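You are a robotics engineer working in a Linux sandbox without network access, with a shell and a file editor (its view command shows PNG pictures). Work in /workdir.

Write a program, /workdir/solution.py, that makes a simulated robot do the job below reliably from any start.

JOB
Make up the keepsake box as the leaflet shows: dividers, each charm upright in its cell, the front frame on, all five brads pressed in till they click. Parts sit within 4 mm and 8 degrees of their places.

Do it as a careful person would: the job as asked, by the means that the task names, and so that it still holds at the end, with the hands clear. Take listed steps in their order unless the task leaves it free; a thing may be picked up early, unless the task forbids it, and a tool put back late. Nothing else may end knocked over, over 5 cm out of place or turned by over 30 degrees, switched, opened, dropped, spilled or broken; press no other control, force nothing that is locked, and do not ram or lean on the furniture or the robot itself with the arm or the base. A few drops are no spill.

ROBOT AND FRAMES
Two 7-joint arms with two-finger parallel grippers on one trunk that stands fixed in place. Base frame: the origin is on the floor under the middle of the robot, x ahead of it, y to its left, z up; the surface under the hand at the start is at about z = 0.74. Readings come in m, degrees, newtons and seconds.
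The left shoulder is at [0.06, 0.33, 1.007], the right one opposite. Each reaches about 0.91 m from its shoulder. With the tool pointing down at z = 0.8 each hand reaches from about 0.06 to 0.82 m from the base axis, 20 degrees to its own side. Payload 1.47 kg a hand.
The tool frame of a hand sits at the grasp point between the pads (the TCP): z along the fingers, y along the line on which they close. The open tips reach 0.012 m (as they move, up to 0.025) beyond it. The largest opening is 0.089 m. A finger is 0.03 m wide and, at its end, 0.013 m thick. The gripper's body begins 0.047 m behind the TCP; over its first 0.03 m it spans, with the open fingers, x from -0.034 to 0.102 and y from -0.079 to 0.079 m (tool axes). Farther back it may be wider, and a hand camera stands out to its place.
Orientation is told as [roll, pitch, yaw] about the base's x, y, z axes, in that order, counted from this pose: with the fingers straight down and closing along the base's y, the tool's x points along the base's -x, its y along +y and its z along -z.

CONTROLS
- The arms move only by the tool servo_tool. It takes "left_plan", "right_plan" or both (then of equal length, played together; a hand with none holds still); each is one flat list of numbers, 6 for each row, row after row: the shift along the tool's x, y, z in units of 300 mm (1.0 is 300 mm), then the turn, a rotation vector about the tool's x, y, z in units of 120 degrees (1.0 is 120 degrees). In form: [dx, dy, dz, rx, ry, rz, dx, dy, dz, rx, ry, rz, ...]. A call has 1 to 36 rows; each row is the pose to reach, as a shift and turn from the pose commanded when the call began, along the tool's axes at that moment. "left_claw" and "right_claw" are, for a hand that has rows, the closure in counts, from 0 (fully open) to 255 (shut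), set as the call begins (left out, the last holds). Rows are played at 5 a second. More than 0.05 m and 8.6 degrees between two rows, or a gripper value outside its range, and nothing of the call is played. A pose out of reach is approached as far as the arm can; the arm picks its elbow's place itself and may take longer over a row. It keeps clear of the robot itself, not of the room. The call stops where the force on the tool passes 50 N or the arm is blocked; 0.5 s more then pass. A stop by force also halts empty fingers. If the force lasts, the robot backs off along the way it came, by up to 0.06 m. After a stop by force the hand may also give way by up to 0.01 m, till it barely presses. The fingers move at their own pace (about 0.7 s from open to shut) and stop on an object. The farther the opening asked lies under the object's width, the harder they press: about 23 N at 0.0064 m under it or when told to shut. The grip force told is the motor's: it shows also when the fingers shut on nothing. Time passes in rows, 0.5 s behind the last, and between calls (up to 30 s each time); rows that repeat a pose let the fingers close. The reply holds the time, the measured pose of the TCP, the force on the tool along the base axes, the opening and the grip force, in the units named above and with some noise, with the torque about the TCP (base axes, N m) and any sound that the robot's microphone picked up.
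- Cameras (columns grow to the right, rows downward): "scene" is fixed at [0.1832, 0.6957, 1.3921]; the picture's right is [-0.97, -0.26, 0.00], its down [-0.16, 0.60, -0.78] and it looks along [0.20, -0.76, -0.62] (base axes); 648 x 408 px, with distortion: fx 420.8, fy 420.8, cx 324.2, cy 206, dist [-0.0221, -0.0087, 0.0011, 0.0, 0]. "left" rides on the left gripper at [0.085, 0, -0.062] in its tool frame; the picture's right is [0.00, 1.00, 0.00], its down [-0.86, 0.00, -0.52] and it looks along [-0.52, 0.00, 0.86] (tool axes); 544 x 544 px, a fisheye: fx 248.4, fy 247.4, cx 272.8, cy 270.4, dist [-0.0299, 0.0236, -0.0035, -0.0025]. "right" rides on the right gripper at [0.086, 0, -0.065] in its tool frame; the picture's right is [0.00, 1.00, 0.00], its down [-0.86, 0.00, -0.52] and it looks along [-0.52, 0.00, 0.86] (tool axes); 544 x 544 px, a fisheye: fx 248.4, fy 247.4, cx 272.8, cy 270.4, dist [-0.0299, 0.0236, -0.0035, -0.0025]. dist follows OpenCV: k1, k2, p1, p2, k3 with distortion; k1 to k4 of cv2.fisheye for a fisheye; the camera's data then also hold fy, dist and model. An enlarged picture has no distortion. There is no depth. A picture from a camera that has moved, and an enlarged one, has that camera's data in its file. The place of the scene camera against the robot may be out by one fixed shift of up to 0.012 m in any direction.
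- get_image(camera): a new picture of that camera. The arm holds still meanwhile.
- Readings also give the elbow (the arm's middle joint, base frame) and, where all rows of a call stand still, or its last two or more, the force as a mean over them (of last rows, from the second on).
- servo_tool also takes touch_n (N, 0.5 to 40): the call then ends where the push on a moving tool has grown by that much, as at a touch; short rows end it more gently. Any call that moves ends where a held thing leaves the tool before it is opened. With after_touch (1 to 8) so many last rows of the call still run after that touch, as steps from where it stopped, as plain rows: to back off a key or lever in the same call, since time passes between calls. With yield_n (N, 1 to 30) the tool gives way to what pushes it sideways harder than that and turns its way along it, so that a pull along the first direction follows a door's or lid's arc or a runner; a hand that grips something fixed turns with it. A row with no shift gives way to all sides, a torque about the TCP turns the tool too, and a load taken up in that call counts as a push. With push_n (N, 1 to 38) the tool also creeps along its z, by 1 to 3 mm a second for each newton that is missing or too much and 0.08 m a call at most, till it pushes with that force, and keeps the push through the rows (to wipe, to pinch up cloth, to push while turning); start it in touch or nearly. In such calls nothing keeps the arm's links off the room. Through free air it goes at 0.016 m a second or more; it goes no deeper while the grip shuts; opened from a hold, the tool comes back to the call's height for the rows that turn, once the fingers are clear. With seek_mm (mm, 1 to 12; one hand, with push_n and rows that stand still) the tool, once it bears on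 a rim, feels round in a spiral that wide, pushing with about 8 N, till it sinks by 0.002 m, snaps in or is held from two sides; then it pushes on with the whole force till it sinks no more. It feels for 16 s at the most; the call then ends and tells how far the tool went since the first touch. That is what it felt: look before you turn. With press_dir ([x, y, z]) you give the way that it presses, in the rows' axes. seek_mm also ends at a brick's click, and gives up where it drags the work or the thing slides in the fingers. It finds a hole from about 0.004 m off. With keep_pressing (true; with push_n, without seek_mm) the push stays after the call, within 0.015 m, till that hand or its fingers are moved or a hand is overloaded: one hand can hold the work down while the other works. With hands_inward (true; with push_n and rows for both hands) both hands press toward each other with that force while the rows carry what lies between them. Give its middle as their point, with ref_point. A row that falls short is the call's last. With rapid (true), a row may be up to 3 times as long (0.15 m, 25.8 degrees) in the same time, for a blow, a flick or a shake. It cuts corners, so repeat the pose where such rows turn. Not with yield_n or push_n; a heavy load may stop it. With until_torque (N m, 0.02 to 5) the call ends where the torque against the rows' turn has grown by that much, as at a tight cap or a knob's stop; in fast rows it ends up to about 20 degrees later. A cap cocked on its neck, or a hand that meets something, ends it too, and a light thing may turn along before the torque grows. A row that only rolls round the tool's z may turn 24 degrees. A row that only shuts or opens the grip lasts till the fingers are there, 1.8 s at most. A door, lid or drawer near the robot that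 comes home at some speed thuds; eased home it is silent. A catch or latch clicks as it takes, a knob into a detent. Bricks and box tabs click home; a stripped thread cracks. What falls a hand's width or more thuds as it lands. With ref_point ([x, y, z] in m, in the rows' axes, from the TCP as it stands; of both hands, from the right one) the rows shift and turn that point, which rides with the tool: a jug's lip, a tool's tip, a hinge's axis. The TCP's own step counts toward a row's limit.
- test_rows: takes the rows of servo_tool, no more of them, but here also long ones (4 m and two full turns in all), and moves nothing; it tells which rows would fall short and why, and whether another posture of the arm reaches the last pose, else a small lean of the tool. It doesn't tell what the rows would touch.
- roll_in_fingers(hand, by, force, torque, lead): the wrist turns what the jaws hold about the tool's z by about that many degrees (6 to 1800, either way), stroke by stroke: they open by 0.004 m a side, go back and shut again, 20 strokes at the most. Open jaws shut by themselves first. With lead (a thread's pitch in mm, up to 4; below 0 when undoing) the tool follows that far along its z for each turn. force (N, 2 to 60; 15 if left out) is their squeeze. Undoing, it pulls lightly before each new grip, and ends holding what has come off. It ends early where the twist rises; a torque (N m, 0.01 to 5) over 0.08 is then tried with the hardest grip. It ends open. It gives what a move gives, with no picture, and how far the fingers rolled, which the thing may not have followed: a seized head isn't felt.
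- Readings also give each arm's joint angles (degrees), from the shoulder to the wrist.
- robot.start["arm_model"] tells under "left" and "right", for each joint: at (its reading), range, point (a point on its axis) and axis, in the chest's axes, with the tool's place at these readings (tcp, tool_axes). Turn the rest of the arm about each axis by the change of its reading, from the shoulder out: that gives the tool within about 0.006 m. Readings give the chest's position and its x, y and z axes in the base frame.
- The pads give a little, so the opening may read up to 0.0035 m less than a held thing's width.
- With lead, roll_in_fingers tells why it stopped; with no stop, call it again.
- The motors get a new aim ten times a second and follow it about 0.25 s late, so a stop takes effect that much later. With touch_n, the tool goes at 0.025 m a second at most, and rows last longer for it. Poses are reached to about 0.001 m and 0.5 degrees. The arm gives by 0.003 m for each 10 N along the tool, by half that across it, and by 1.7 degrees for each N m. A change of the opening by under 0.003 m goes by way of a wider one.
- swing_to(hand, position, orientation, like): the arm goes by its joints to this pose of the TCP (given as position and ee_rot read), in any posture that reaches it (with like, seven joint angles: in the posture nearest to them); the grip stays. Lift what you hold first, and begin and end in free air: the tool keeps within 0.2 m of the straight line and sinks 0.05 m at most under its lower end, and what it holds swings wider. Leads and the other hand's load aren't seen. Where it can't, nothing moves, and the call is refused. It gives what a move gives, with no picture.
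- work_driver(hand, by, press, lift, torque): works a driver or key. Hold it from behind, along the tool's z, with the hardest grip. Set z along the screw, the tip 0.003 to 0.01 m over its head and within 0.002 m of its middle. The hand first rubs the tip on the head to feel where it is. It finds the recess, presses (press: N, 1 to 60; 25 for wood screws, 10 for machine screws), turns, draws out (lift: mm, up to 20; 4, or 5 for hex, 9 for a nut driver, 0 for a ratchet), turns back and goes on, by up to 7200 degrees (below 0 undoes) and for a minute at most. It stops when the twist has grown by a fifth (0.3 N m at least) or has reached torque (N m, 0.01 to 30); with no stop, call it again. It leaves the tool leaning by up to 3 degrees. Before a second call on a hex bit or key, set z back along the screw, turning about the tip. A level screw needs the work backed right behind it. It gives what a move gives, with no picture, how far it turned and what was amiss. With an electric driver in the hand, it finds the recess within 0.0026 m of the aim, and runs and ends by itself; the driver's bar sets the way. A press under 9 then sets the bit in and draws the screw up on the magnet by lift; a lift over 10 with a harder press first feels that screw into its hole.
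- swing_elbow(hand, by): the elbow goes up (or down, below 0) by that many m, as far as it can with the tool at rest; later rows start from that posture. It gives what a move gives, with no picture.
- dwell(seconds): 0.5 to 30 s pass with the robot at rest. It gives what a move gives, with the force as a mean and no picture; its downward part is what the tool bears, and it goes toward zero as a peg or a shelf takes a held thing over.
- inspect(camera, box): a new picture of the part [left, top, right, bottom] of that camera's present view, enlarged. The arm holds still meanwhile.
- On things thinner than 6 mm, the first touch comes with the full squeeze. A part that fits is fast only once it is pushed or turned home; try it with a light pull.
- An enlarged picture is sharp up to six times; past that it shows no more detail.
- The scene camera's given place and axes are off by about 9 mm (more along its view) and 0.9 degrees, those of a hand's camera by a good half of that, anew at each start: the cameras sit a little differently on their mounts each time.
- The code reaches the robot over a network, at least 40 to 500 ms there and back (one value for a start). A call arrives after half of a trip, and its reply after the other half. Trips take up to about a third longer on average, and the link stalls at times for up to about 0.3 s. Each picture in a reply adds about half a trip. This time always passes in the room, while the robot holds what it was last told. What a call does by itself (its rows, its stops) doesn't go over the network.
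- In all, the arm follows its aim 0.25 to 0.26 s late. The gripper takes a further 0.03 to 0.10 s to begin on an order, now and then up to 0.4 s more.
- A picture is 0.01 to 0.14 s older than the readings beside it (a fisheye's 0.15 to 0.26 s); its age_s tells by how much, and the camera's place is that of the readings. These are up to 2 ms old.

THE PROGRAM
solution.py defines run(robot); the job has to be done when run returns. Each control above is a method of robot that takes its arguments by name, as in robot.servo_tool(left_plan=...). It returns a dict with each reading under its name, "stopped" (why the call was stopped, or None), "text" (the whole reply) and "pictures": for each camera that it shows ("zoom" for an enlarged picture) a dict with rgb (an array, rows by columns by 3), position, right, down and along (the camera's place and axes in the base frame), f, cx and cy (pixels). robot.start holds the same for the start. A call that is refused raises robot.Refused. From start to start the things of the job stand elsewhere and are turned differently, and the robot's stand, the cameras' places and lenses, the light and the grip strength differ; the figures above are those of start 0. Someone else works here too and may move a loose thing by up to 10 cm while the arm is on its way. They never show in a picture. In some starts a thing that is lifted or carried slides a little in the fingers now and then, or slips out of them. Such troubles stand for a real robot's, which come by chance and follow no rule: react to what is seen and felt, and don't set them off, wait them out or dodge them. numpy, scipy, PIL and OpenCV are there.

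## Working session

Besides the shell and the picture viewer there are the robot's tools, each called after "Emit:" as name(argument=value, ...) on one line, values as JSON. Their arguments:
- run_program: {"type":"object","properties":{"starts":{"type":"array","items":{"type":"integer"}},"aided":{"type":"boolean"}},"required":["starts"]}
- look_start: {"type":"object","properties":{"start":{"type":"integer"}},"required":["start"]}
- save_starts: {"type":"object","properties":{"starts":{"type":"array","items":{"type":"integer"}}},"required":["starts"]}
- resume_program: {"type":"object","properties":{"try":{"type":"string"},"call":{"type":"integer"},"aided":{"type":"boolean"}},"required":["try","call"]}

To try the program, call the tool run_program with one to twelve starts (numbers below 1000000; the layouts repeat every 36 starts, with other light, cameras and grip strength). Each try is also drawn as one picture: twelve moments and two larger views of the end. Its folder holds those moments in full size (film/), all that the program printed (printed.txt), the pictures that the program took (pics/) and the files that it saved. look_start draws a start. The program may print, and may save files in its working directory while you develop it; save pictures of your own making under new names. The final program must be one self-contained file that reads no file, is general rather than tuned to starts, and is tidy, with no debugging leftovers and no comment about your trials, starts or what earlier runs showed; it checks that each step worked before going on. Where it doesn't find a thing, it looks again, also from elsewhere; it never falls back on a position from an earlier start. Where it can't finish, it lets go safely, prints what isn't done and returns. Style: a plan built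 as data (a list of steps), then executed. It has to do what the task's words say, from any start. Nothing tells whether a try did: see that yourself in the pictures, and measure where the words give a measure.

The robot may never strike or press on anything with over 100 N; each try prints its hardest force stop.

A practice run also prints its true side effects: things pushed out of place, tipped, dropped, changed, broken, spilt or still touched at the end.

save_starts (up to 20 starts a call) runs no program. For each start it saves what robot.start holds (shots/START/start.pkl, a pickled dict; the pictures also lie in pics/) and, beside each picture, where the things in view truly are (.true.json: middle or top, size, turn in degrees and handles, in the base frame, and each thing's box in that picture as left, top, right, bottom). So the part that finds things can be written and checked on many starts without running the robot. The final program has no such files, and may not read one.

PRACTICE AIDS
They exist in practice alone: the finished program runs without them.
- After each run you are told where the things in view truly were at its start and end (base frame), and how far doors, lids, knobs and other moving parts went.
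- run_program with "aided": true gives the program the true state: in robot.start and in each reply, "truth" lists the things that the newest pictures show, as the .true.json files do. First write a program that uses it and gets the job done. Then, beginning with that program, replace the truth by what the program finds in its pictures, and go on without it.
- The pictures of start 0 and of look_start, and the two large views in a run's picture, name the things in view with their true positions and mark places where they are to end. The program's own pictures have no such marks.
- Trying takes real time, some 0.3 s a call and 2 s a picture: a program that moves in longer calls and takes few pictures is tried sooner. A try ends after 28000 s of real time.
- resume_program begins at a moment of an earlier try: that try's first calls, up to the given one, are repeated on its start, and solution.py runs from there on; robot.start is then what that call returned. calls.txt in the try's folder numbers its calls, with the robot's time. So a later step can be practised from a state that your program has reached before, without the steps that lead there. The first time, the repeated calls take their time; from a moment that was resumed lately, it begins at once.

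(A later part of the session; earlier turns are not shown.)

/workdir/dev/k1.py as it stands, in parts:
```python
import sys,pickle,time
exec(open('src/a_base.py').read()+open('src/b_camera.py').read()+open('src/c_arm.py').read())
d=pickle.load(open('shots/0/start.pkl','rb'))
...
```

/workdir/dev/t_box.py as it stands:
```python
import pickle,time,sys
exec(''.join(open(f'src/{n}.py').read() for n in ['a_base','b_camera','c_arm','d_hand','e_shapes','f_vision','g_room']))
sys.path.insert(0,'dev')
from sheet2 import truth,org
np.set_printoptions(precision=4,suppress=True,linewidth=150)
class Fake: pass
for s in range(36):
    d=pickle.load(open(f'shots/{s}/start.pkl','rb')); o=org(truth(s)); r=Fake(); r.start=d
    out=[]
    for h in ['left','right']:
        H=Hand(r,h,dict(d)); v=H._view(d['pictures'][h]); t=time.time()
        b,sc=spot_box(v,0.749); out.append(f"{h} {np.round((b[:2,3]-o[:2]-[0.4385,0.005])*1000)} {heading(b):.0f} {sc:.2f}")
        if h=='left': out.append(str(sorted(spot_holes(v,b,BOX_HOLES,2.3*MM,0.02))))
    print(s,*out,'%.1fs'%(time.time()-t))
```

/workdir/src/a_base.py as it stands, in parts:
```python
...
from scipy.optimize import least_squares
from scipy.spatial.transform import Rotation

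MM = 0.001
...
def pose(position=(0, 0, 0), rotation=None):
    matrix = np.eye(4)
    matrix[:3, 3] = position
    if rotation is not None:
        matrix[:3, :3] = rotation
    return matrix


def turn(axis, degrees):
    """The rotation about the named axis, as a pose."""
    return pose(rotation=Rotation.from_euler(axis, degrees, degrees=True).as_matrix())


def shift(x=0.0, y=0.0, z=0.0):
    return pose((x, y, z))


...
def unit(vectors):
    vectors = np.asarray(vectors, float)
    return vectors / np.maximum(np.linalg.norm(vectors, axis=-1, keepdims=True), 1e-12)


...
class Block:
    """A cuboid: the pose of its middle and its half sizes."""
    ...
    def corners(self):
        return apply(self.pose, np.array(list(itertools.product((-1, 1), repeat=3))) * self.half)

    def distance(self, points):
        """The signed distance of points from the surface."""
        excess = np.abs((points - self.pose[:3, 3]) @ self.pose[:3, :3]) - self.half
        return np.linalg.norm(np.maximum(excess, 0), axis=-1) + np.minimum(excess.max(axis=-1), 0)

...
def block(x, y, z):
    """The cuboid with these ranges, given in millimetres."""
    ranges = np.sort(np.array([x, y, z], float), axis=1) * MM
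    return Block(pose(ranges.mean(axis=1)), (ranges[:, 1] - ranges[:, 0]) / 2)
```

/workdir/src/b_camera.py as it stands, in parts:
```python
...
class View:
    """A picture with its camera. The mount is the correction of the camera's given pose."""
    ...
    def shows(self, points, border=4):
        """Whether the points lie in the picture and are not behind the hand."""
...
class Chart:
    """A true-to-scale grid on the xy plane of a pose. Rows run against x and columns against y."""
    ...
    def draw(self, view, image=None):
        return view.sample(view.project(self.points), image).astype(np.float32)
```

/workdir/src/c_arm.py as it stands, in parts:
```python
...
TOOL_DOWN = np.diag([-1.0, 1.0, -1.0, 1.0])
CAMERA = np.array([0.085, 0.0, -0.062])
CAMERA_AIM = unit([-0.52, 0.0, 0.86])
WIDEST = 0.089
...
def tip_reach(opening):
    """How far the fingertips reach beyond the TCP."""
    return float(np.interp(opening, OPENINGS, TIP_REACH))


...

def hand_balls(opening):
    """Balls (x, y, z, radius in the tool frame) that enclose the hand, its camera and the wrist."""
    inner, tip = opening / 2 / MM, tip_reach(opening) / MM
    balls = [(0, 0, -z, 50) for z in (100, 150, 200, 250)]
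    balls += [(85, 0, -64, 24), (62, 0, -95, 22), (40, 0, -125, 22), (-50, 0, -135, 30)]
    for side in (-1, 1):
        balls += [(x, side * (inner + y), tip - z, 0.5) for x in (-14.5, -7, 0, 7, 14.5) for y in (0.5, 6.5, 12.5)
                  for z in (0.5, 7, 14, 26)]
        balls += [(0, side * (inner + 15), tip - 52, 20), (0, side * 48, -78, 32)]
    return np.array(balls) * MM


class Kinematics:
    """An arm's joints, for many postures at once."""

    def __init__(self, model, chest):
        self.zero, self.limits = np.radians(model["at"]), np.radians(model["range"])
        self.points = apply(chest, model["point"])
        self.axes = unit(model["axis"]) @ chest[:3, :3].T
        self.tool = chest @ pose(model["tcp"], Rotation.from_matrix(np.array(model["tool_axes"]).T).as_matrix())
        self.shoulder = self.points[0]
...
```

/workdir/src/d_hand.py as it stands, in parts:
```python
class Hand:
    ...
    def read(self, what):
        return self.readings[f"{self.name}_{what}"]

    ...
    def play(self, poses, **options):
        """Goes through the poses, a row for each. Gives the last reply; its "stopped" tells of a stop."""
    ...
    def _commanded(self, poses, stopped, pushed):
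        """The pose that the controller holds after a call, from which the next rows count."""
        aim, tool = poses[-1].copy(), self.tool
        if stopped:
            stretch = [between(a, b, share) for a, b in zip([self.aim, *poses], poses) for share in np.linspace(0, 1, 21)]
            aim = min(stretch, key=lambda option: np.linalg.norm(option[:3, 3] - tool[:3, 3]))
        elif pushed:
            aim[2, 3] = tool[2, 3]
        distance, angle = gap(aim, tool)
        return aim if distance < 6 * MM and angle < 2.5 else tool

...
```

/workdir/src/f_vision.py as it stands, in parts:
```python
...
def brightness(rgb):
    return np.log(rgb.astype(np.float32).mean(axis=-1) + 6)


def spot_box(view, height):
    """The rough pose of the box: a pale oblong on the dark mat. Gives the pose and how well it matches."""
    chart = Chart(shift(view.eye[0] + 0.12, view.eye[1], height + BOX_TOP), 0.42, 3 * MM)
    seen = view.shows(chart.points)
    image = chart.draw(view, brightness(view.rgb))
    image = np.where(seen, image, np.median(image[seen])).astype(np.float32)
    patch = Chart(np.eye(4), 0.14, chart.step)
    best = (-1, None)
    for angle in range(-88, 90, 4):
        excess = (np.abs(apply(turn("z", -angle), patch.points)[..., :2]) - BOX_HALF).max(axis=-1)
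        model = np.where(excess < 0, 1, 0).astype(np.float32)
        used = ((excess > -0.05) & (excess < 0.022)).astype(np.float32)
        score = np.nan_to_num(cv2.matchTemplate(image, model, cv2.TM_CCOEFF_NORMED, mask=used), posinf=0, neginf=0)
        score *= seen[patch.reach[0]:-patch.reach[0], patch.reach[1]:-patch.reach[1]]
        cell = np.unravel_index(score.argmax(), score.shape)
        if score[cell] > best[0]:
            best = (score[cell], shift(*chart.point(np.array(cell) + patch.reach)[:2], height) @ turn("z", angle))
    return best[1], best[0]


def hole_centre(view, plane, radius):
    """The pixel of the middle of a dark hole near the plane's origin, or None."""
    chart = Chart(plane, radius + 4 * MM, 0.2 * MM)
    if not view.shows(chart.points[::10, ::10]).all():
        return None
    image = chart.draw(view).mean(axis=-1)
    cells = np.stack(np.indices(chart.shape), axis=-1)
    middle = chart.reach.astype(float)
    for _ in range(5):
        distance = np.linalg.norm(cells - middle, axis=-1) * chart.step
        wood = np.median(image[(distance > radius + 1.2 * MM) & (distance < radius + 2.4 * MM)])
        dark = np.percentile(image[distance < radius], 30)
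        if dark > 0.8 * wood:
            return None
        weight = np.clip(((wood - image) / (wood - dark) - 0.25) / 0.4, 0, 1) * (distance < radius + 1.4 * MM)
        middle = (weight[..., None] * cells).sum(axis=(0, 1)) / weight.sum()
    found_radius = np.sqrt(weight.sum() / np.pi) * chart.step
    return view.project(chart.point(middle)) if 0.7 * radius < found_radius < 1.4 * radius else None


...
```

View /workdir/view/a.png

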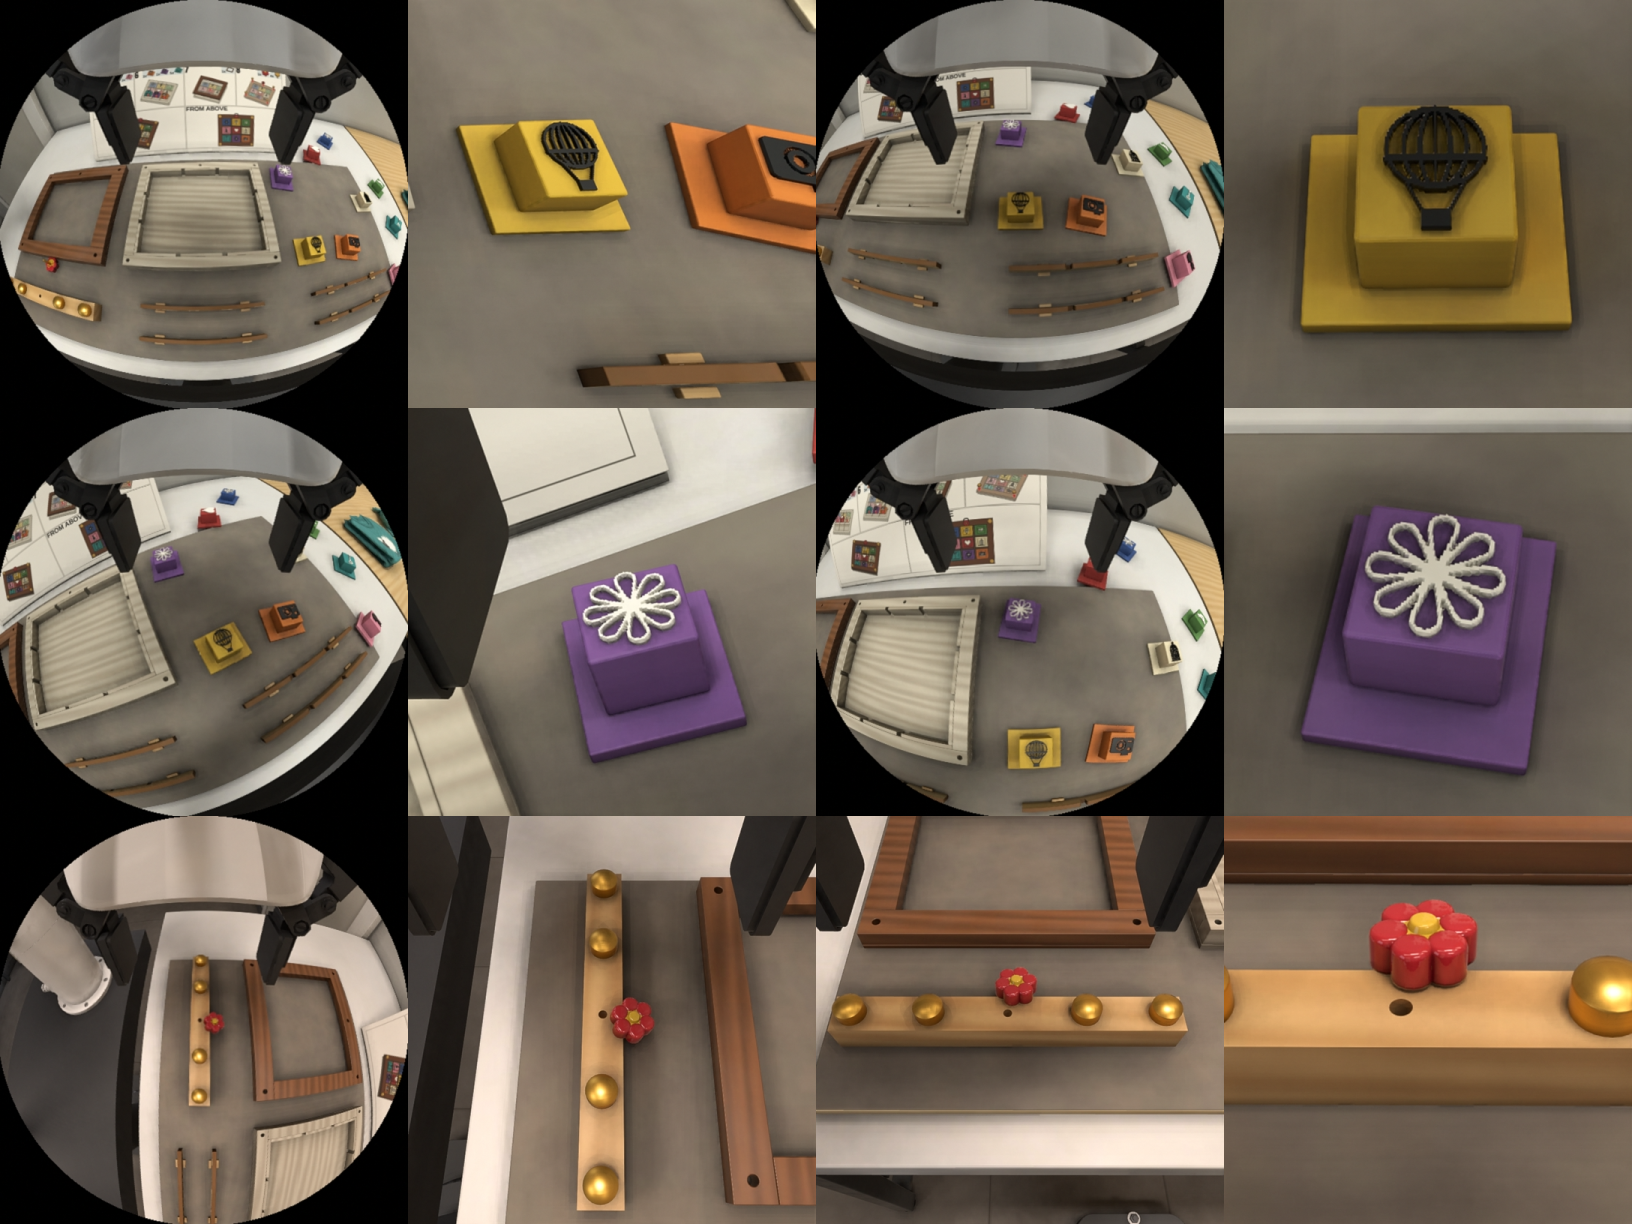

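```bash
cd /workdir; for d in runs/005_*; do echo $d; stat -c '%y %n' $d/* | sort | sed -n '1p;2p;$p'; tail -2 $d/calls.txt | cut -c1-200; done; stat -c '%y %n' runs/010_start0/* | sort | sed -n '1p;2p;$p'; cat runs/010_start0/calls.txt | cut -c1-160 | head -40; cat dev/ex7.py; nproc; ps aux | head -20
```

```text
runs/005_start0
1970-01-01 00:00:00.000000000 +0000 runs/005_start0/calls.txt
1970-01-01 00:00:00.000000000 +0000 runs/005_start0/film.png
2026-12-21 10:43:52.210388987 +0000 runs/005_start0/film
11 6.2 s get_image
12 6.4 s inspect
runs/005_start14
1970-01-01 00:00:00.000000000 +0000 runs/005_start14/calls.txt
1970-01-01 00:00:00.000000000 +0000 runs/005_start14/film.png
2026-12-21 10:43:55.322389172 +0000 runs/005_start14/film
11 7.8 s get_image
12 8.1 s inspect
runs/005_start31
1970-01-01 00:00:00.000000000 +0000 runs/005_start31/calls.txt
1970-01-01 00:00:00.000000000 +0000 runs/005_start31/film.png
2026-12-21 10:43:53.638389071 +0000 runs/005_start31/film
11 5.5 s get_image
12 5.6 s inspect
1970-01-01 00:00:00.000000000 +0000 runs/010_start0/calls.txt
1970-01-01 00:00:00.000000000 +0000 runs/010_start0/film.png
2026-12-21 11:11:03.626485963 +0000 runs/010_start0/film
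1 2.7 s swing_to
2 5.5 s swing_to
3 6.3 s servo_tool
4 6.4 s get_image
5 8.6 s swing_to
6 9.4 s servo_tool
7 9.5 s get_image
8 12.9 s swing_to
9 13.7 s servo_tool
10 13.8 s get_image
11 16.2 s swing_to
12 17.0 s servo_tool
13 17.1 s get_image
14 23.2 s swing_to
15 24.0 s servo_tool
16 24.1 s get_image
17 26.3 s swing_to
18 28.9 s servo_tool
19 33.5 s servo_tool
20 34.6 s servo_tool
21 36.6 s swing_to
22 37.8 s servo_tool
23 37.9 s inspect
24 39.8 s servo_tool
25 41.3 s servo_tool
26 43.1 s servo_tool
27 46.0 s servo_tool
28 47.5 s servo_tool
29 47.6 s get_image
30 47.8 s inspect
31 49.7 s servo_tool
32 52.7 s servo_tool
33 54.1 s servo_tool
34 55.5 s servo_tool
35 55.6 s get_image
36 57.8 s swing_to
37 58.8 s servo_tool
38 58.9 s inspect
39 60.8 s servo_tool
40 62.4 s servo_tool
def snd(rep): return [l for l in rep['text'].split('\n') if not l.startswith(('left_','right_','chest','time','left joints','right joints'))]
def run(robot):
    st=pickle.load(open('/workdir/shots/0/start.pkl','rb')) if 'arm_model' not in robot.start else robot.start
    rd=dict(st); rd.update(robot.start); L=Hand(robot,'left',rd); R=Hand(robot,'right',rd); L.claw=255
    bx,by=0.4385,0.005
    go(R,T(0.32,-0.55,1.05,90))
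    L.glide(T(bx,by+0.093,0.88,0)); L.glide(T(bx,by+0.093,0.81,0),0.015)
    rep=L.glide(T(bx,by+0.093,0.785,0),0.002,touch_n=3); say(L,'touch'); print(snd(rep)); save(L.look(),'f0'); tr(rd,'front frame')
    rep=L.play([L.aim]*5,push_n=8,seek_mm=2); say(L,'seek'); print(snd(rep)); save(L.look(),'f1'); tr(rd,'front frame')
    L.grip(0.032); L.glide(raised(L.aim,0.1)); save(L.look(),'f2'); tr(rd,'front frame')
    for k,(y0,hx,hy,tilt) in enumerate([(0.152,-0.0818,0.0938,0),(0.199,0.0818,0.0938,-30)]):
        def G(x,y,z):  # head bottom at z
            return pose([x,y,z+0.0012+np.sin(np.radians(abs(tilt)))*0.015])@turn('z',0)@turn('y',tilt)@TOOL_DOWN@shift(x=0,z=-0.0253)@ (np.eye(4))
        L.set_opening(0.03)
        g=pose([0.281,y0,0.7714+0.005])@turn('z',90)@turn('y',tilt)@TOOL_DOWN@shift(x=0.0 if tilt==0 else 0.0,z=-0.0253+0.004) if tilt==0 else pose([0.281,y0,0.7714+0.005])@turn('z',90)@turn('y',tilt)@TOOL_DOWN@shift(x=-0.008*np.sign(tilt)*-1,z=-0.0253+0.001)
        go(L,raised(g,0.06)); L.play([L.aim]); L.glide(g,0.01,touch_n=3); say(L,'at'); L.grip(0); say(L,'grip')
        off=shift(bx+hx-0.281,by+hy-y0,0)
        L.glide(raised(g,0.06),0.008); say(L,'lift'); save(L.look_closely([L.tool[:3,3]-[0,0,0.03]]),f'b{k}')
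        L.glide(raised(off@g,0.06)); L.glide(raised(off@g,0.036),0.01)
        rep=L.glide(raised(off@g,0.011),0.002,touch_n=3); say(L,'touch'); print(snd(rep), 'rel',L.tool[2,3]-g[2,3])
        down=(L.tool[:3,:3].T@-UP).tolist()
        rep=L.play([L.aim]*5,push_n=25,seek_mm=2,press_dir=down); say(L,'seek'); print(snd(rep),'rel',L.tool[2,3]-g[2,3])
        save(L.look_closely([L.tool[:3,3]-[0,0,0.03]]),f'bi{k}')
        L.grip(0.026); L.glide(raised(L.aim,0.05)); L.look(); tr(rd,'brass brad')
        L.set_opening(0); L.glide(T(bx+hx,by+hy,0.83,90)); L.grip(0)
        rep=L.glide(T(bx+hx,by+hy,0.80,90),0.002,touch_n=3); say(L,'top'); print(snd(rep))
        rep=L.play([L.aim]*8,push_n=30); say(L,'press'); print(snd(rep))
        L.glide(raised(L.aim,0.05)); L.look(); tr(rd,'brass brad')
2
USER       PID %CPU %MEM    VSZ   RSS TTY      STAT START   TIME COMMAND
root         1  0.6  0.3  67096 12608 ?        S<Ll 10:30   0:18 /process_api --firecracker-init --addr 0.0.0.0:2024 --max-ws-buffer-size 32768 --block-local-connections --log-vsock-port 5002 --control-vsock-port 5001 --listen-vsock-port 2024 --tcp-readiness-only --auth-required
root         2  0.0  0.0      0     0 ?        S    10:30   0:00 [kthreadd]
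root         3  0.0  0.0      0     0 ?        S    10:30   0:00 [pool_workqueue_release]
root         4  0.0  0.0      0     0 ?        I<   10:30   0:00 [kworker/R-rcu_gp]
root         5  0.0  0.0      0     0 ?        I<   10:30   0:00 [kworker/R-sync_wq]
root         6  0.0  0.0      0     0 ?        I<   10:30   0:00 [kworker/R-kvfree_rcu_reclaim]
root         7  0.0  0.0      0     0 ?        I<   10:30   0:00 [kworker/R-slub_flushwq]
root         8  0.0  0.0      0     0 ?        I<   10:30   0:00 [kworker/R-netns]
root        10  0.0  0.0      0     0 ?        I<   10:30   0:00 [kworker/0:0H-kblockd]
root        12  0.0  0.0      0     0 ?        I    10:30   0:00 [kworker/u8:0-ext4-rsv-conversion]
root        13  0.0  0.0      0     0 ?        I<   10:30   0:00 [kworker/R-mm_percpu_wq]
root        14  0.0  0.0      0     0 ?        S    10:30   0:00 [ksoftirqd/0]
root        15  0.0  0.0      0     0 ?        I    10:30   0:00 [rcu_preempt]
root        16  0.0  0.0      0     0 ?        S    10:30   0:00 [rcu_exp_par_gp_kthread_worker/0]
root        17  0.0  0.0      0     0 ?        S    10:30   0:00 [rcu_exp_gp_kthread_worker]
root        18  0.0  0.0      0     0 ?        S    10:30   0:00 [migration/0]
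root        19  0.0  0.0      0     0 ?        I<   10:30   0:00 [kworker/R-vmap_drain]
root        20  0.0  0.0      0     0 ?        I<   10:30   0:00 [kworker/R-vmap_drain_helpers]
root        21  0.0  0.0      0     0 ?        S    10:30   0:00 [cpuhp/0]
```

```bash
cd /workdir; cat > dev/load.py <<'E'
import glob,pickle,time,sys,json
exec(''.join(open(f).read() for f in sorted(glob.glob('/workdir/src/[a-y]_*.py'))))
sys.path.insert(0,'/workdir/dev')
from sheet2 import truth,org
np.set_printoptions(precision=4,suppress=True,linewidth=170)
class Fake: pass
E
cat > /tmp/t.py <<'E'
exec(open('/workdir/dev/load.py').read())
for n in ['cl0','cl0z','cl1','cl1z','cl2','cl3','cl4','cl5','cl6','br0','br0z','br1z','br2z','cr0','cr0z','cr1','cr2','cr3','ch0a','ch0az','ch0b','ch0bz','ch1bz']:
    v=View(pickle.load(open(f'runs/006_start0/{n}.pkl','rb')))
    out=[]
    for p in [(0.33,0.1,0.749),(0.33,-0.10,0.749),(0.44,0.25,0.749),(0.44,-0.2,0.749),(0.3,-0.15,0.749),(0.19+0.02,0.0,0.74)]:
        c=Chart(pose(p),0.004,0.001)
        out.append(str(np.median(c.draw(v).reshape(-1,3),0).astype(int)) if v.shows(c.points).all() else '      -      ')
    print(n.ljust(6),*out)
E
python3 /tmp/t.py; cat runs/009_start0/printed.txt | grep -v truth | cut -c1-200 | tail -30
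```

```text
cl0    [140 122 106] [161 141 121] [136 117 101] [156 138 117] [134 112  97] [30 24 20]
cl0z   [139 120 104] [159 140 120]       -             -             -             -      
cl1    [102  88  76] [153 133 114] [141 121 104] [153 133 113] [124 109  95] [23 18 14]
cl1z   [98 84 71] [139 121 104]       -             -             -             -      
cl2    [123 106  92] [141 123 105] [45 38 32] [136 118 101] [117  87  57] [231 215 202]
cl3    [122 106  92] [153 133 114] [130 113  97] [146 128 109] [84 61 33] [255 239 223]
cl4    [123 107  92] [142 123 105] [29 24 20] [139 121 104] [81 57 30] [43 37 31]
cl5    [137 119 104] [146 126 108] [93 80 68] [142 123 106] [95 69 41] [254 236 220]
cl6    [132 114  99] [154 135 115] [124 106  91] [147 128 109] [128 112  95] [31 26 21]
br0    [114  99  87]       -       [132 113  96]       -             -       [240 221 205]
br0z         -             -             -             -             -             -      
br1z         -             -       [139 119 101]       -             -             -      
br2z         -             -             -             -             -             -      
cr0    [109 101  90] [106  99  86] [108  98  85] [113 105  92] [78 62 47] [200 195 184]
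cr0z   [122 113 100] [117 109  95]       -             -             -             -      
cr1    [107  98  87] [108 101  87] [115 106  92] [128 118 103] [91 83 72] [215 210 197]
cr2    [100  92  81] [101  94  82] [106  97  84] [119 110  96] [82 76 66] [173 170 159]
cr3    [100  93  82] [101  95  82] [106  97  84] [118 109  95] [79 72 64] [172 168 158]
ch0a   [112 104  91] [114 106  92] [120 110  95] [133 122 107] [90 83 73] [193 188 177]
ch0az        -             -             -       [138 128 113]       -             -      
ch0b   [108 100  88] [94 88 76] [108  99  86] [98 91 79] [67 57 48] [191 186 175]
ch0bz        -             -             -             -             -             -      
ch1bz        -             -             -             -             -             -      
left_ee_rot: [0.0, 0.2, 89.8]
left_ft_force: [-0.2, -0.2, 0.0]
left_mean force: [-0.12, -0.05, 0.09]
left_wrist_torque: [-0.01, 0.0, 0.04]
left_width: 0.0888
left_gripper_force: 0.1
left_joint angles: [-40.7, -23.0, -2.8, 125.8, -0.9, 77.3, -133.2]
left_elbow: [0.008, 0.2866, 1.2959]
right_position: [0.4135, 0.005, 0.784]
right_ee_rot: [0.0, 0.1, 90.0]
right_ft_force: [-0.9, -0.3, -0.5]
right_mean force: [-1.36, -0.98, 4.77]
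right_wrist_torque: [0.0, -0.01, 0.01]
right_width: 0.0051
right_gripper_force: 21.3
right_joint angles: [32.6, 20.3, 10.9, 124.4, -6.6, 35.8, 138.2]
right_elbow: [0.1812, -0.2411, 1.264]
right joints allow a turn about the tool's z of: [40.0, -350.0]
the right tool went since the first touch: [-0.0012, -0.0008, -0.015]
chest position: [-0.0, 0.0, 1.0068]
chest axes: [[1.0, 0.0, 0.0], [0.0, 1.0, 0.0], [0.0, 0.0, 1.0]]
stopped in row 5 (right hand): it sank and bears again, or is held from two sides; the commanded pose is now the measured one
open [0.4135, 0.005, 0.784] [0.0, 0.1, 90.0] w 0.0146 F [-0.3, 0.6, 0.6] T [0.01, -0.04, -0.02] g 0.0 |  []
grip [0.3652, -0.1557, 0.7821] [-0.2, 0.0, 90.1] w 0.0281 F [0.5, -0.2, -1.0] T [0.0, -0.02, 0.05] g 22.9 |  []
lift [0.3643, -0.1549, 0.83] [-0.2, 0.0, 90.1] w 0.0281 F [-0.6, 0.3, -1.1] T [-0.02, -0.01, -0.04] g 22.8 |  []
down [0.4877, 0.0052, 0.7948] [-0.2, 0.0, 90.1] w 0.0281 F [-0.2, 0.6, 0.6] T [-0.02, -0.02, 0.0] g 23.1 |  []
open [0.4876, 0.0063, 0.7946] [-0.2, 0.0, 90.1] w 0.036 F [-0.4, -0.1, 0.3] T [0.01, -0.01, 0.01] g 0.0 |  []
grip [0.4431, 0.3406, 0.7796] [0.1, 0.0, -0.2] w 0.0236 F [0.2, -0.2, 1.4] T [0.05, -0.37, 0.07] g 22.6 |  []
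lift [0.4425, 0.3407, 0.8798] [0.2, 0.0, -0.2] w 0.0236 F [0.4, -0.3, -0.6] T [0.12, 0.0, 0.02] g 23.2 |  []
held [0.4421, 0.3407, 0.8792] [0.0, -0.1, -0.2] w 0.0236 F [0.3, -0.9, -1.1] T [0.12, 0.01, 0.02] g 23.3 |  []
```

```bash
cd /workdir; python3 - <<'E'
import re
s=open('src/f_vision.py').read()
a=s.index('def spot_box'); b=s.index('def hole_centre')
new='''def spot_box(view, height):
    """The rough pose of the box, whose pale rim stands out from the mat on all four sides."""
    chart = Chart(shift(view.eye[0] + 0.1, view.eye[1], height + BOX_TOP), 0.42, 2.5 * MM)
    image = chart.draw(view, brightness(view.rgb))
    seen = view.shows(chart.points).astype(np.float32)
    half = np.round(BOX_HALF / chart.step).astype(int)
    best = (-np.inf, None)
    for angle in range(-90, 90, 3):
        spin = cv2.getRotationMatrix2D(tuple(map(float, chart.reach[::-1])), -angle, 1)
        turned, valid = (cv2.warpAffine(layer, spin, chart.shape[::-1]) for layer in (image, seen))
        score = 0
        for axis in (0, 1):
            size = (3, half[1 - axis] * 2 // 3)[::1 if axis else -1]
            bands, whole = cv2.blur(turned, size), cv2.blur(valid, size) > 0.8
            for side, along in itertools.product((-1, 1), (-2, 0, 2)):
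                def band(layer, outward):
                    return np.roll(layer, (side * (half[axis] + outward), along * half[1 - axis] // 3), (axis, 1 - axis))
                step = np.clip(band(bands, -3) - band(bands, 3), -0.3, 0.3)
                score = score + step * (band(whole, -3) & band(whole, 3))
        cell = np.unravel_index(score.argmax(), score.shape)
        if score[cell] > best[0]:
            offset = (chart.reach - cell) * chart.step
            best = (score[cell], chart.plane @ turn("z", angle) @ shift(*offset, -BOX_TOP))
    return best[1], best[0]


'''
open('src/f_vision.py','w').write(s[:a]+new+s[b:])
E
python3 dev/t_box.py
```

```text
0 left [3. 8.] 0 3.60 [0, 1, 2, 3, 4] right [ 4. -2.] -3 2.97 0.6s
1 left [ 2. -3.] 0 3.56 [3] right [  8. -13.] 87 2.57 0.5s
2 left [-7.  9.] 0 3.60 [0, 1, 2, 3, 4] right [5. 7.] -3 2.79 0.5s
3 left [-4. -1.] 0 3.60 [1, 3, 4] right [-1.  3.] 0 3.26 0.6s
4 left [-6. 15.] 0 3.60 [0, 1, 2, 3, 4] right [2. 2.] -3 2.81 0.6s
5 left [-6. -1.] 0 3.60 [0, 1, 2, 3, 4] right [11.  1.] -3 2.83 0.6s
6 left [1. 1.] 0 3.60 [0, 1, 2, 3, 4] right [-132. -428.] 87 2.43 0.5s
7 left [-0. -0.] 0 3.60 [0, 1, 2, 3, 4] right [-131. -473.] -3 2.54 0.6s
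8 left [1. 2.] 0 3.60 [0, 1, 2, 3, 4] right [4. 9.] 0 3.60 0.6s
9 left [3. 5.] 0 3.60 [0, 1, 2, 3, 4] right [3. 5.] 0 2.67 0.7s
10 left [-3. -2.] 0 3.60 [] right [-1. -3.] -3 3.02 0.7s
11 left [-12.  -3.] -3 3.60 [0, 1, 2, 3, 4] right [ 205. -301.] -90 3.00 0.6s
12 left [-2.  2.] 0 3.60 [0, 1, 2, 3, 4] right [-14. -13.] 0 3.00 0.7s
13 left [-18.   5.] 0 2.72 [2, 3, 4] right [0. 8.] 3 2.72 0.7s
14 left [ 1. -7.] 0 3.30 [0, 1, 3, 4] right [-11.   0.] 3 2.85 0.7s
15 left [ 0. -1.] -3 3.60 [0, 1, 2, 3, 4] right [ 143. -175.] -51 2.25 0.7s
16 left [2. 8.] 0 2.93 [0, 1, 3, 4] right [-0. -3.] 3 2.81 0.7s
17 left [-4.  6.] 0 3.60 [0, 1, 2, 3, 4] right [-2.  8.] 0 2.90 0.7s
18 left [-2.  3.] 0 3.32 [2, 3, 4] right [-295. -315.] 6 2.65 0.8s
19 left [-2.  1.] 0 3.17 [0, 1, 2, 3, 4] right [-3. -0.] 0 2.39 0.6s
20 left [-6. -2.] -3 3.60 [0, 1, 2, 3, 4] right [-1. -6.] 0 3.60 0.6s
21 left [3. 1.] 0 3.60 [0, 1, 2, 3, 4] right [-129. -421.] -90 2.82 0.6s
22 left [ 7. -4.] 0 3.60 [0, 1, 2, 3, 4] right [-190. -422.] 84 2.63 0.7s
23 left [ 0. -2.] 0 3.60 [0, 1, 2, 3, 4] right [ 10. -13.] -3 3.00 0.6s
24 left [ 4. -6.] 0 3.60 [1, 2, 3, 4] right [-7.  3.] 0 3.19 0.7s
25 left [-11.  -6.] 0 3.32 [] right [-5. -2.] 0 3.30 0.8s
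26 left [-1. -2.] 0 3.60 [0, 1, 2, 3, 4] right [-6.  4.] -3 2.92 0.8s
27 left [19. 16.] -90 3.03 [0, 2, 4] right [-51.  -4.] 3 2.46 0.8s
28 left [-6. -6.] 0 3.16 [3, 4] right [-38. -14.] 0 2.51 0.8s
29 left [ 5. -8.] 0 3.60 [0, 1, 2, 3, 4] right [-2.  3.] 0 3.60 0.9s
30 left [-2.  3.] 0 3.60 [0, 1, 2, 3, 4] right [  1. -13.] 0 2.72 0.9s
31 left [-2.  5.] 0 3.60 [0, 1, 3, 4] right [-2. -1.] 0 2.75 0.8s
32 left [4. 4.] 0 3.60 [0, 1, 2, 3, 4] right [ 208. -416.] -87 2.52 0.6s
33 left [-3. -3.] -3 3.60 [0, 1, 2, 3, 4] right [ 186. -406.] -90 2.79 0.7s
34 left [ 5. -0.] 0 2.95 [0, 3, 4] right [-2. -0.] 0 3.30 0.8s
35 left [ 2. -1.] -3 3.60 [0, 1, 2, 3, 4] right [-7. -5.] -3 3.48 0.8s
```

```bash
cd /workdir; df -h . | tail -1; ls runs/010_start0/pics | head -12; cat runs/010_start0/pics/$(ls runs/010_start0/pics | grep zoom | grep -v true | grep json | head -1); echo; du -sh runs/010_start0/*|sort -h|tail -4; grep -h "stopped" runs/0{08,09,10}_start0/printed.txt | cut -c1-330 | sort | uniq | head -20
```

```text
/dev/vda        252G  1.7G   80G   3% /
091_zoom.json
091_zoom.png
098_left.json
098_left.png
101_left.json
101_left.png
104_left.json
104_left.png
112_zoom.json
112_zoom.png
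118_zoom.json
118_zoom.png
{"position": [0.3807, -0.1266, 0.8553], "right": [-1.0, -0.0007, 0.0008], "down": [0.0006, 0.2389, 0.971], "along": [-0.0008, 0.971, -0.239], "f": 1341.4, "cx": 186.1, "cy": -90.6, "age_s": 0.221}
868K	runs/010_start0/f2.pkl
1.4M	runs/010_start0/film.png
3.0M	runs/010_start0/film
3.9M	runs/010_start0/pics
["stopped in row 4 (left hand): the force on the tool changed by as much as was asked; the commanded pose now lies on the row's line, as far along as the tool got"] rel 0.031399999999999983
["stopped in row 8 (left hand): the force on the tool changed by as much as was asked; the commanded pose now lies on the row's line, as far along as the tool got"]
['heard: snap', "stopped in row 7 (left hand): the force on the tool changed by as much as was asked; the commanded pose now lies on the row's line, as far along as the tool got"]
['the left tool went since the first touch: [-0.0012, 0.0, -0.0218]', 'heard: snap', 'stopped in row 5 (left hand): it sank and bears again, or is held from two sides; the commanded pose is now the measured one'] rel 0.009600000000000053
['the left tool went since the first touch: [0.0004, 0.0001, -0.0005]', 'stopped in row 5 (left hand): it sank and bears again, or is held from two sides; the commanded pose is now the measured one'] rel 0.009855582688038211
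stopped in row 5 (right hand): it sank and bears again, or is held from two sides; the commanded pose is now the measured one
```

```bash
cd /workdir; python3 - <<'E'
s=open('src/a_base.py').read()
s=s.replace("from scipy.spatial.transform import Rotation","from scipy.spatial import ConvexHull\nfrom scipy.spatial.transform import Rotation")
open('src/a_base.py','w').write(s)

s=open('src/c_arm.py').read()
a=s.index('def hand_balls'); b=s.index('class Kinematics')
s=s[:a]+'''def finger_balls(width, play=0.0):
    """Small balls (x, y, z, radius in the tool frame) on the room that the fingers sweep as they open by the play."""
    inner, outer, tip = width / 2 / MM, (width + play) / 2 / MM + 13, tip_reach(width) / MM
    return np.array([(x, side * y, tip - z, 0.5) for side in (-1, 1) for x in np.linspace(-14.5, 14.5, 7)
                     for y in np.linspace(inner + 0.5, outer - 0.5, 4) for z in (0.5, 8, 17, 28)
                     if z < 1 or abs(x) > 14 or y > outer - 1]) * MM


def body_balls(width):
    """Balls that enclose the fingers' links, the gripper's body, its camera and the wrist."""
    inner, tip = width / 2 / MM, tip_reach(width) / MM
    balls = [(0, 0, -z, 50) for z in (100, 150, 200, 250)]
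    balls += [(85, 0, -64, 24), (62, 0, -95, 22), (40, 0, -125, 22), (-50, 0, -135, 30)]
    for side in (-1, 1):
        balls += [(0, side * (inner + 15), tip - 52, 20), (0, side * 48, -78, 32)]
    return np.array(balls) * MM


'''+s[b:]
s=s.replace("CAMERA_AIM = unit([-0.52, 0.0, 0.86])","CAMERA_AIM = unit([-0.36, 0.0, 0.93])")
open('src/c_arm.py','w').write(s)

s=open('src/d_hand.py').read()
s=s.replace('''        aim, tool = poses[-1].copy(), self.tool
        if stopped:
''','''        aim, tool = poses[-1].copy(), self.tool
        if stopped and "measured" in stopped:
            aim = tool
        elif stopped:
''')
open('src/d_hand.py','w').write(s)
E
cat > src/e_shapes.py <<'E'
# ------------------------------------------------------------------------------------------------------------- shapes

class Solid:
    """A convex body, given by its corners."""

    def __init__(self, corners):
        self.corners = np.array(corners, float)
        self.hull = ConvexHull(self.corners)
        self.planes = np.unique(np.round(self.hull.equations, 6), axis=0)
        low, high = self.corners.min(axis=0), self.corners.max(axis=0)
        self.block = Block(pose((low + high) / 2), (high - low) / 2)

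    def depth(self, points):
        """How deep the points lie inside; below 0 outside."""
        return -(points @ self.planes[:, :3].T + self.planes[:, 3]).max(axis=-1)

    def hides(self, points, eye):
        outside = points @ self.planes[:, :3].T + self.planes[:, 3]
        closing = (points - eye) @ self.planes[:, :3].T
        share = outside / np.where(np.abs(closing) < 1e-12, 1e-12, closing)
        enter = np.where(closing > 0, share, 0).max(axis=-1)
        return np.maximum(enter, 0) < np.where(closing < 0, share, 1).min(axis=-1)

    def edges(self, spacing):
        """Samples along the edges: the point, the edge's direction and the normals of the two faces that meet."""
        hull, samples = self.hull, []
        for face, others in enumerate(hull.neighbors):
            for other in others[others > face]:
                first, second = hull.equations[[face, other], :3]
                if first @ second < 0.9999:
                    start, end = hull.points[np.intersect1d(hull.simplices[face], hull.simplices[other])]
                    count = int(np.ceil(np.linalg.norm(end - start) / spacing))
                    samples += [(start + (end - start) * (index + 0.5) / count, unit(end - start), first, second)
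                                for index in range(count)]
        return np.array(samples)


def cuboid(x, y, z):
    return Solid(block(x, y, z).corners())


def lathe(profile, centre=(0, 0), sides=24):
    """A round body from (radius, height) pairs in millimetres."""
    angles = np.arange(sides) * 2 * np.pi / sides
    return Solid(np.array([(centre[0] + radius * np.cos(angle), centre[1] + radius * np.sin(angle), height)
                           for radius, height in profile for angle in angles]) * MM)


def ring(outer, inner, z):
    """Four bars round a window; the half sizes and heights are in millimetres."""
    (x, y), (u, v) = outer, inner
    return [cuboid((side * u, side * x), (-y, y), z) for side in (-1, 1)] + [
        cuboid((-u, u), (side * v, side * y), z) for side in (-1, 1)]


class Pinch:
    """The ways to hold a part by one pair of faces: tool poses in its frame, by attitude and by spot on the pads.

    The faces are given by their middle, the direction across them (degrees from y) and their size, in millimetres.
    A hold must cover the least share of what the best one covers."""

    def __init__(self, solids, middle, across, width, size, least, cost=0.0, tilts=range(-180, 180, 15)):
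        face = pose(np.array(middle) * MM) @ turn("z", across)
        self.width, tip = width * MM, tip_reach(width * MM)
        spots = np.array([(x, 0, z) for x in np.linspace(-0.5, 0.5, 9) * size[0]
                          for z in np.linspace(-0.5, 0.5, 21) * size[1]]) * MM
        offsets = [pose((aside * MM, 0, depth * MM)) for aside in (0, -5, 5, -10, 10)
                   for depth in np.arange(-size[1] / 2, size[1] / 2 + 6, 1.5)]
        tips = np.array([turn("y", tilt) @ TOOL_DOWN @ turn("z", flip) for tilt in tilts for flip in (0, 180)])
        tips = tips[:, None] @ np.array(offsets)
        on_pad = np.einsum("aksi,akij->aksj", spots - tips[:, :, None, :3, 3], tips[:, :, :3, :3])
        covered = ((np.abs(on_pad[..., 0]) < 13.5 * MM) & (on_pad[..., 2] < -0.5 * MM)).mean(axis=-1)
        share = covered / covered.max()
        self.tools = face @ tips @ shift(z=-tip)
        self.costs = np.where(share >= least, cost + 1.5 * (1 - share) + 15 * np.abs(np.array(offsets)[:, 0, 3]), np.inf)
        balls = finger_balls(self.width + 2 * MM, 8 * MM)[:, :3]
        for attitude, tools in enumerate(self.tools):
            points = balls @ tools[:, :3, :3].transpose(0, 2, 1) + tools[:, None, :3, 3]
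            for solid in solids:
                self.costs[attitude, solid.block.distance(points).min(axis=1) < 1.2 * MM * (solid.wide > width * MM)] = np.inf
E
cat > /tmp/t.py <<'E'
exec(open('/workdir/dev/load.py').read())
E
echo
```

```text
(no output)
```

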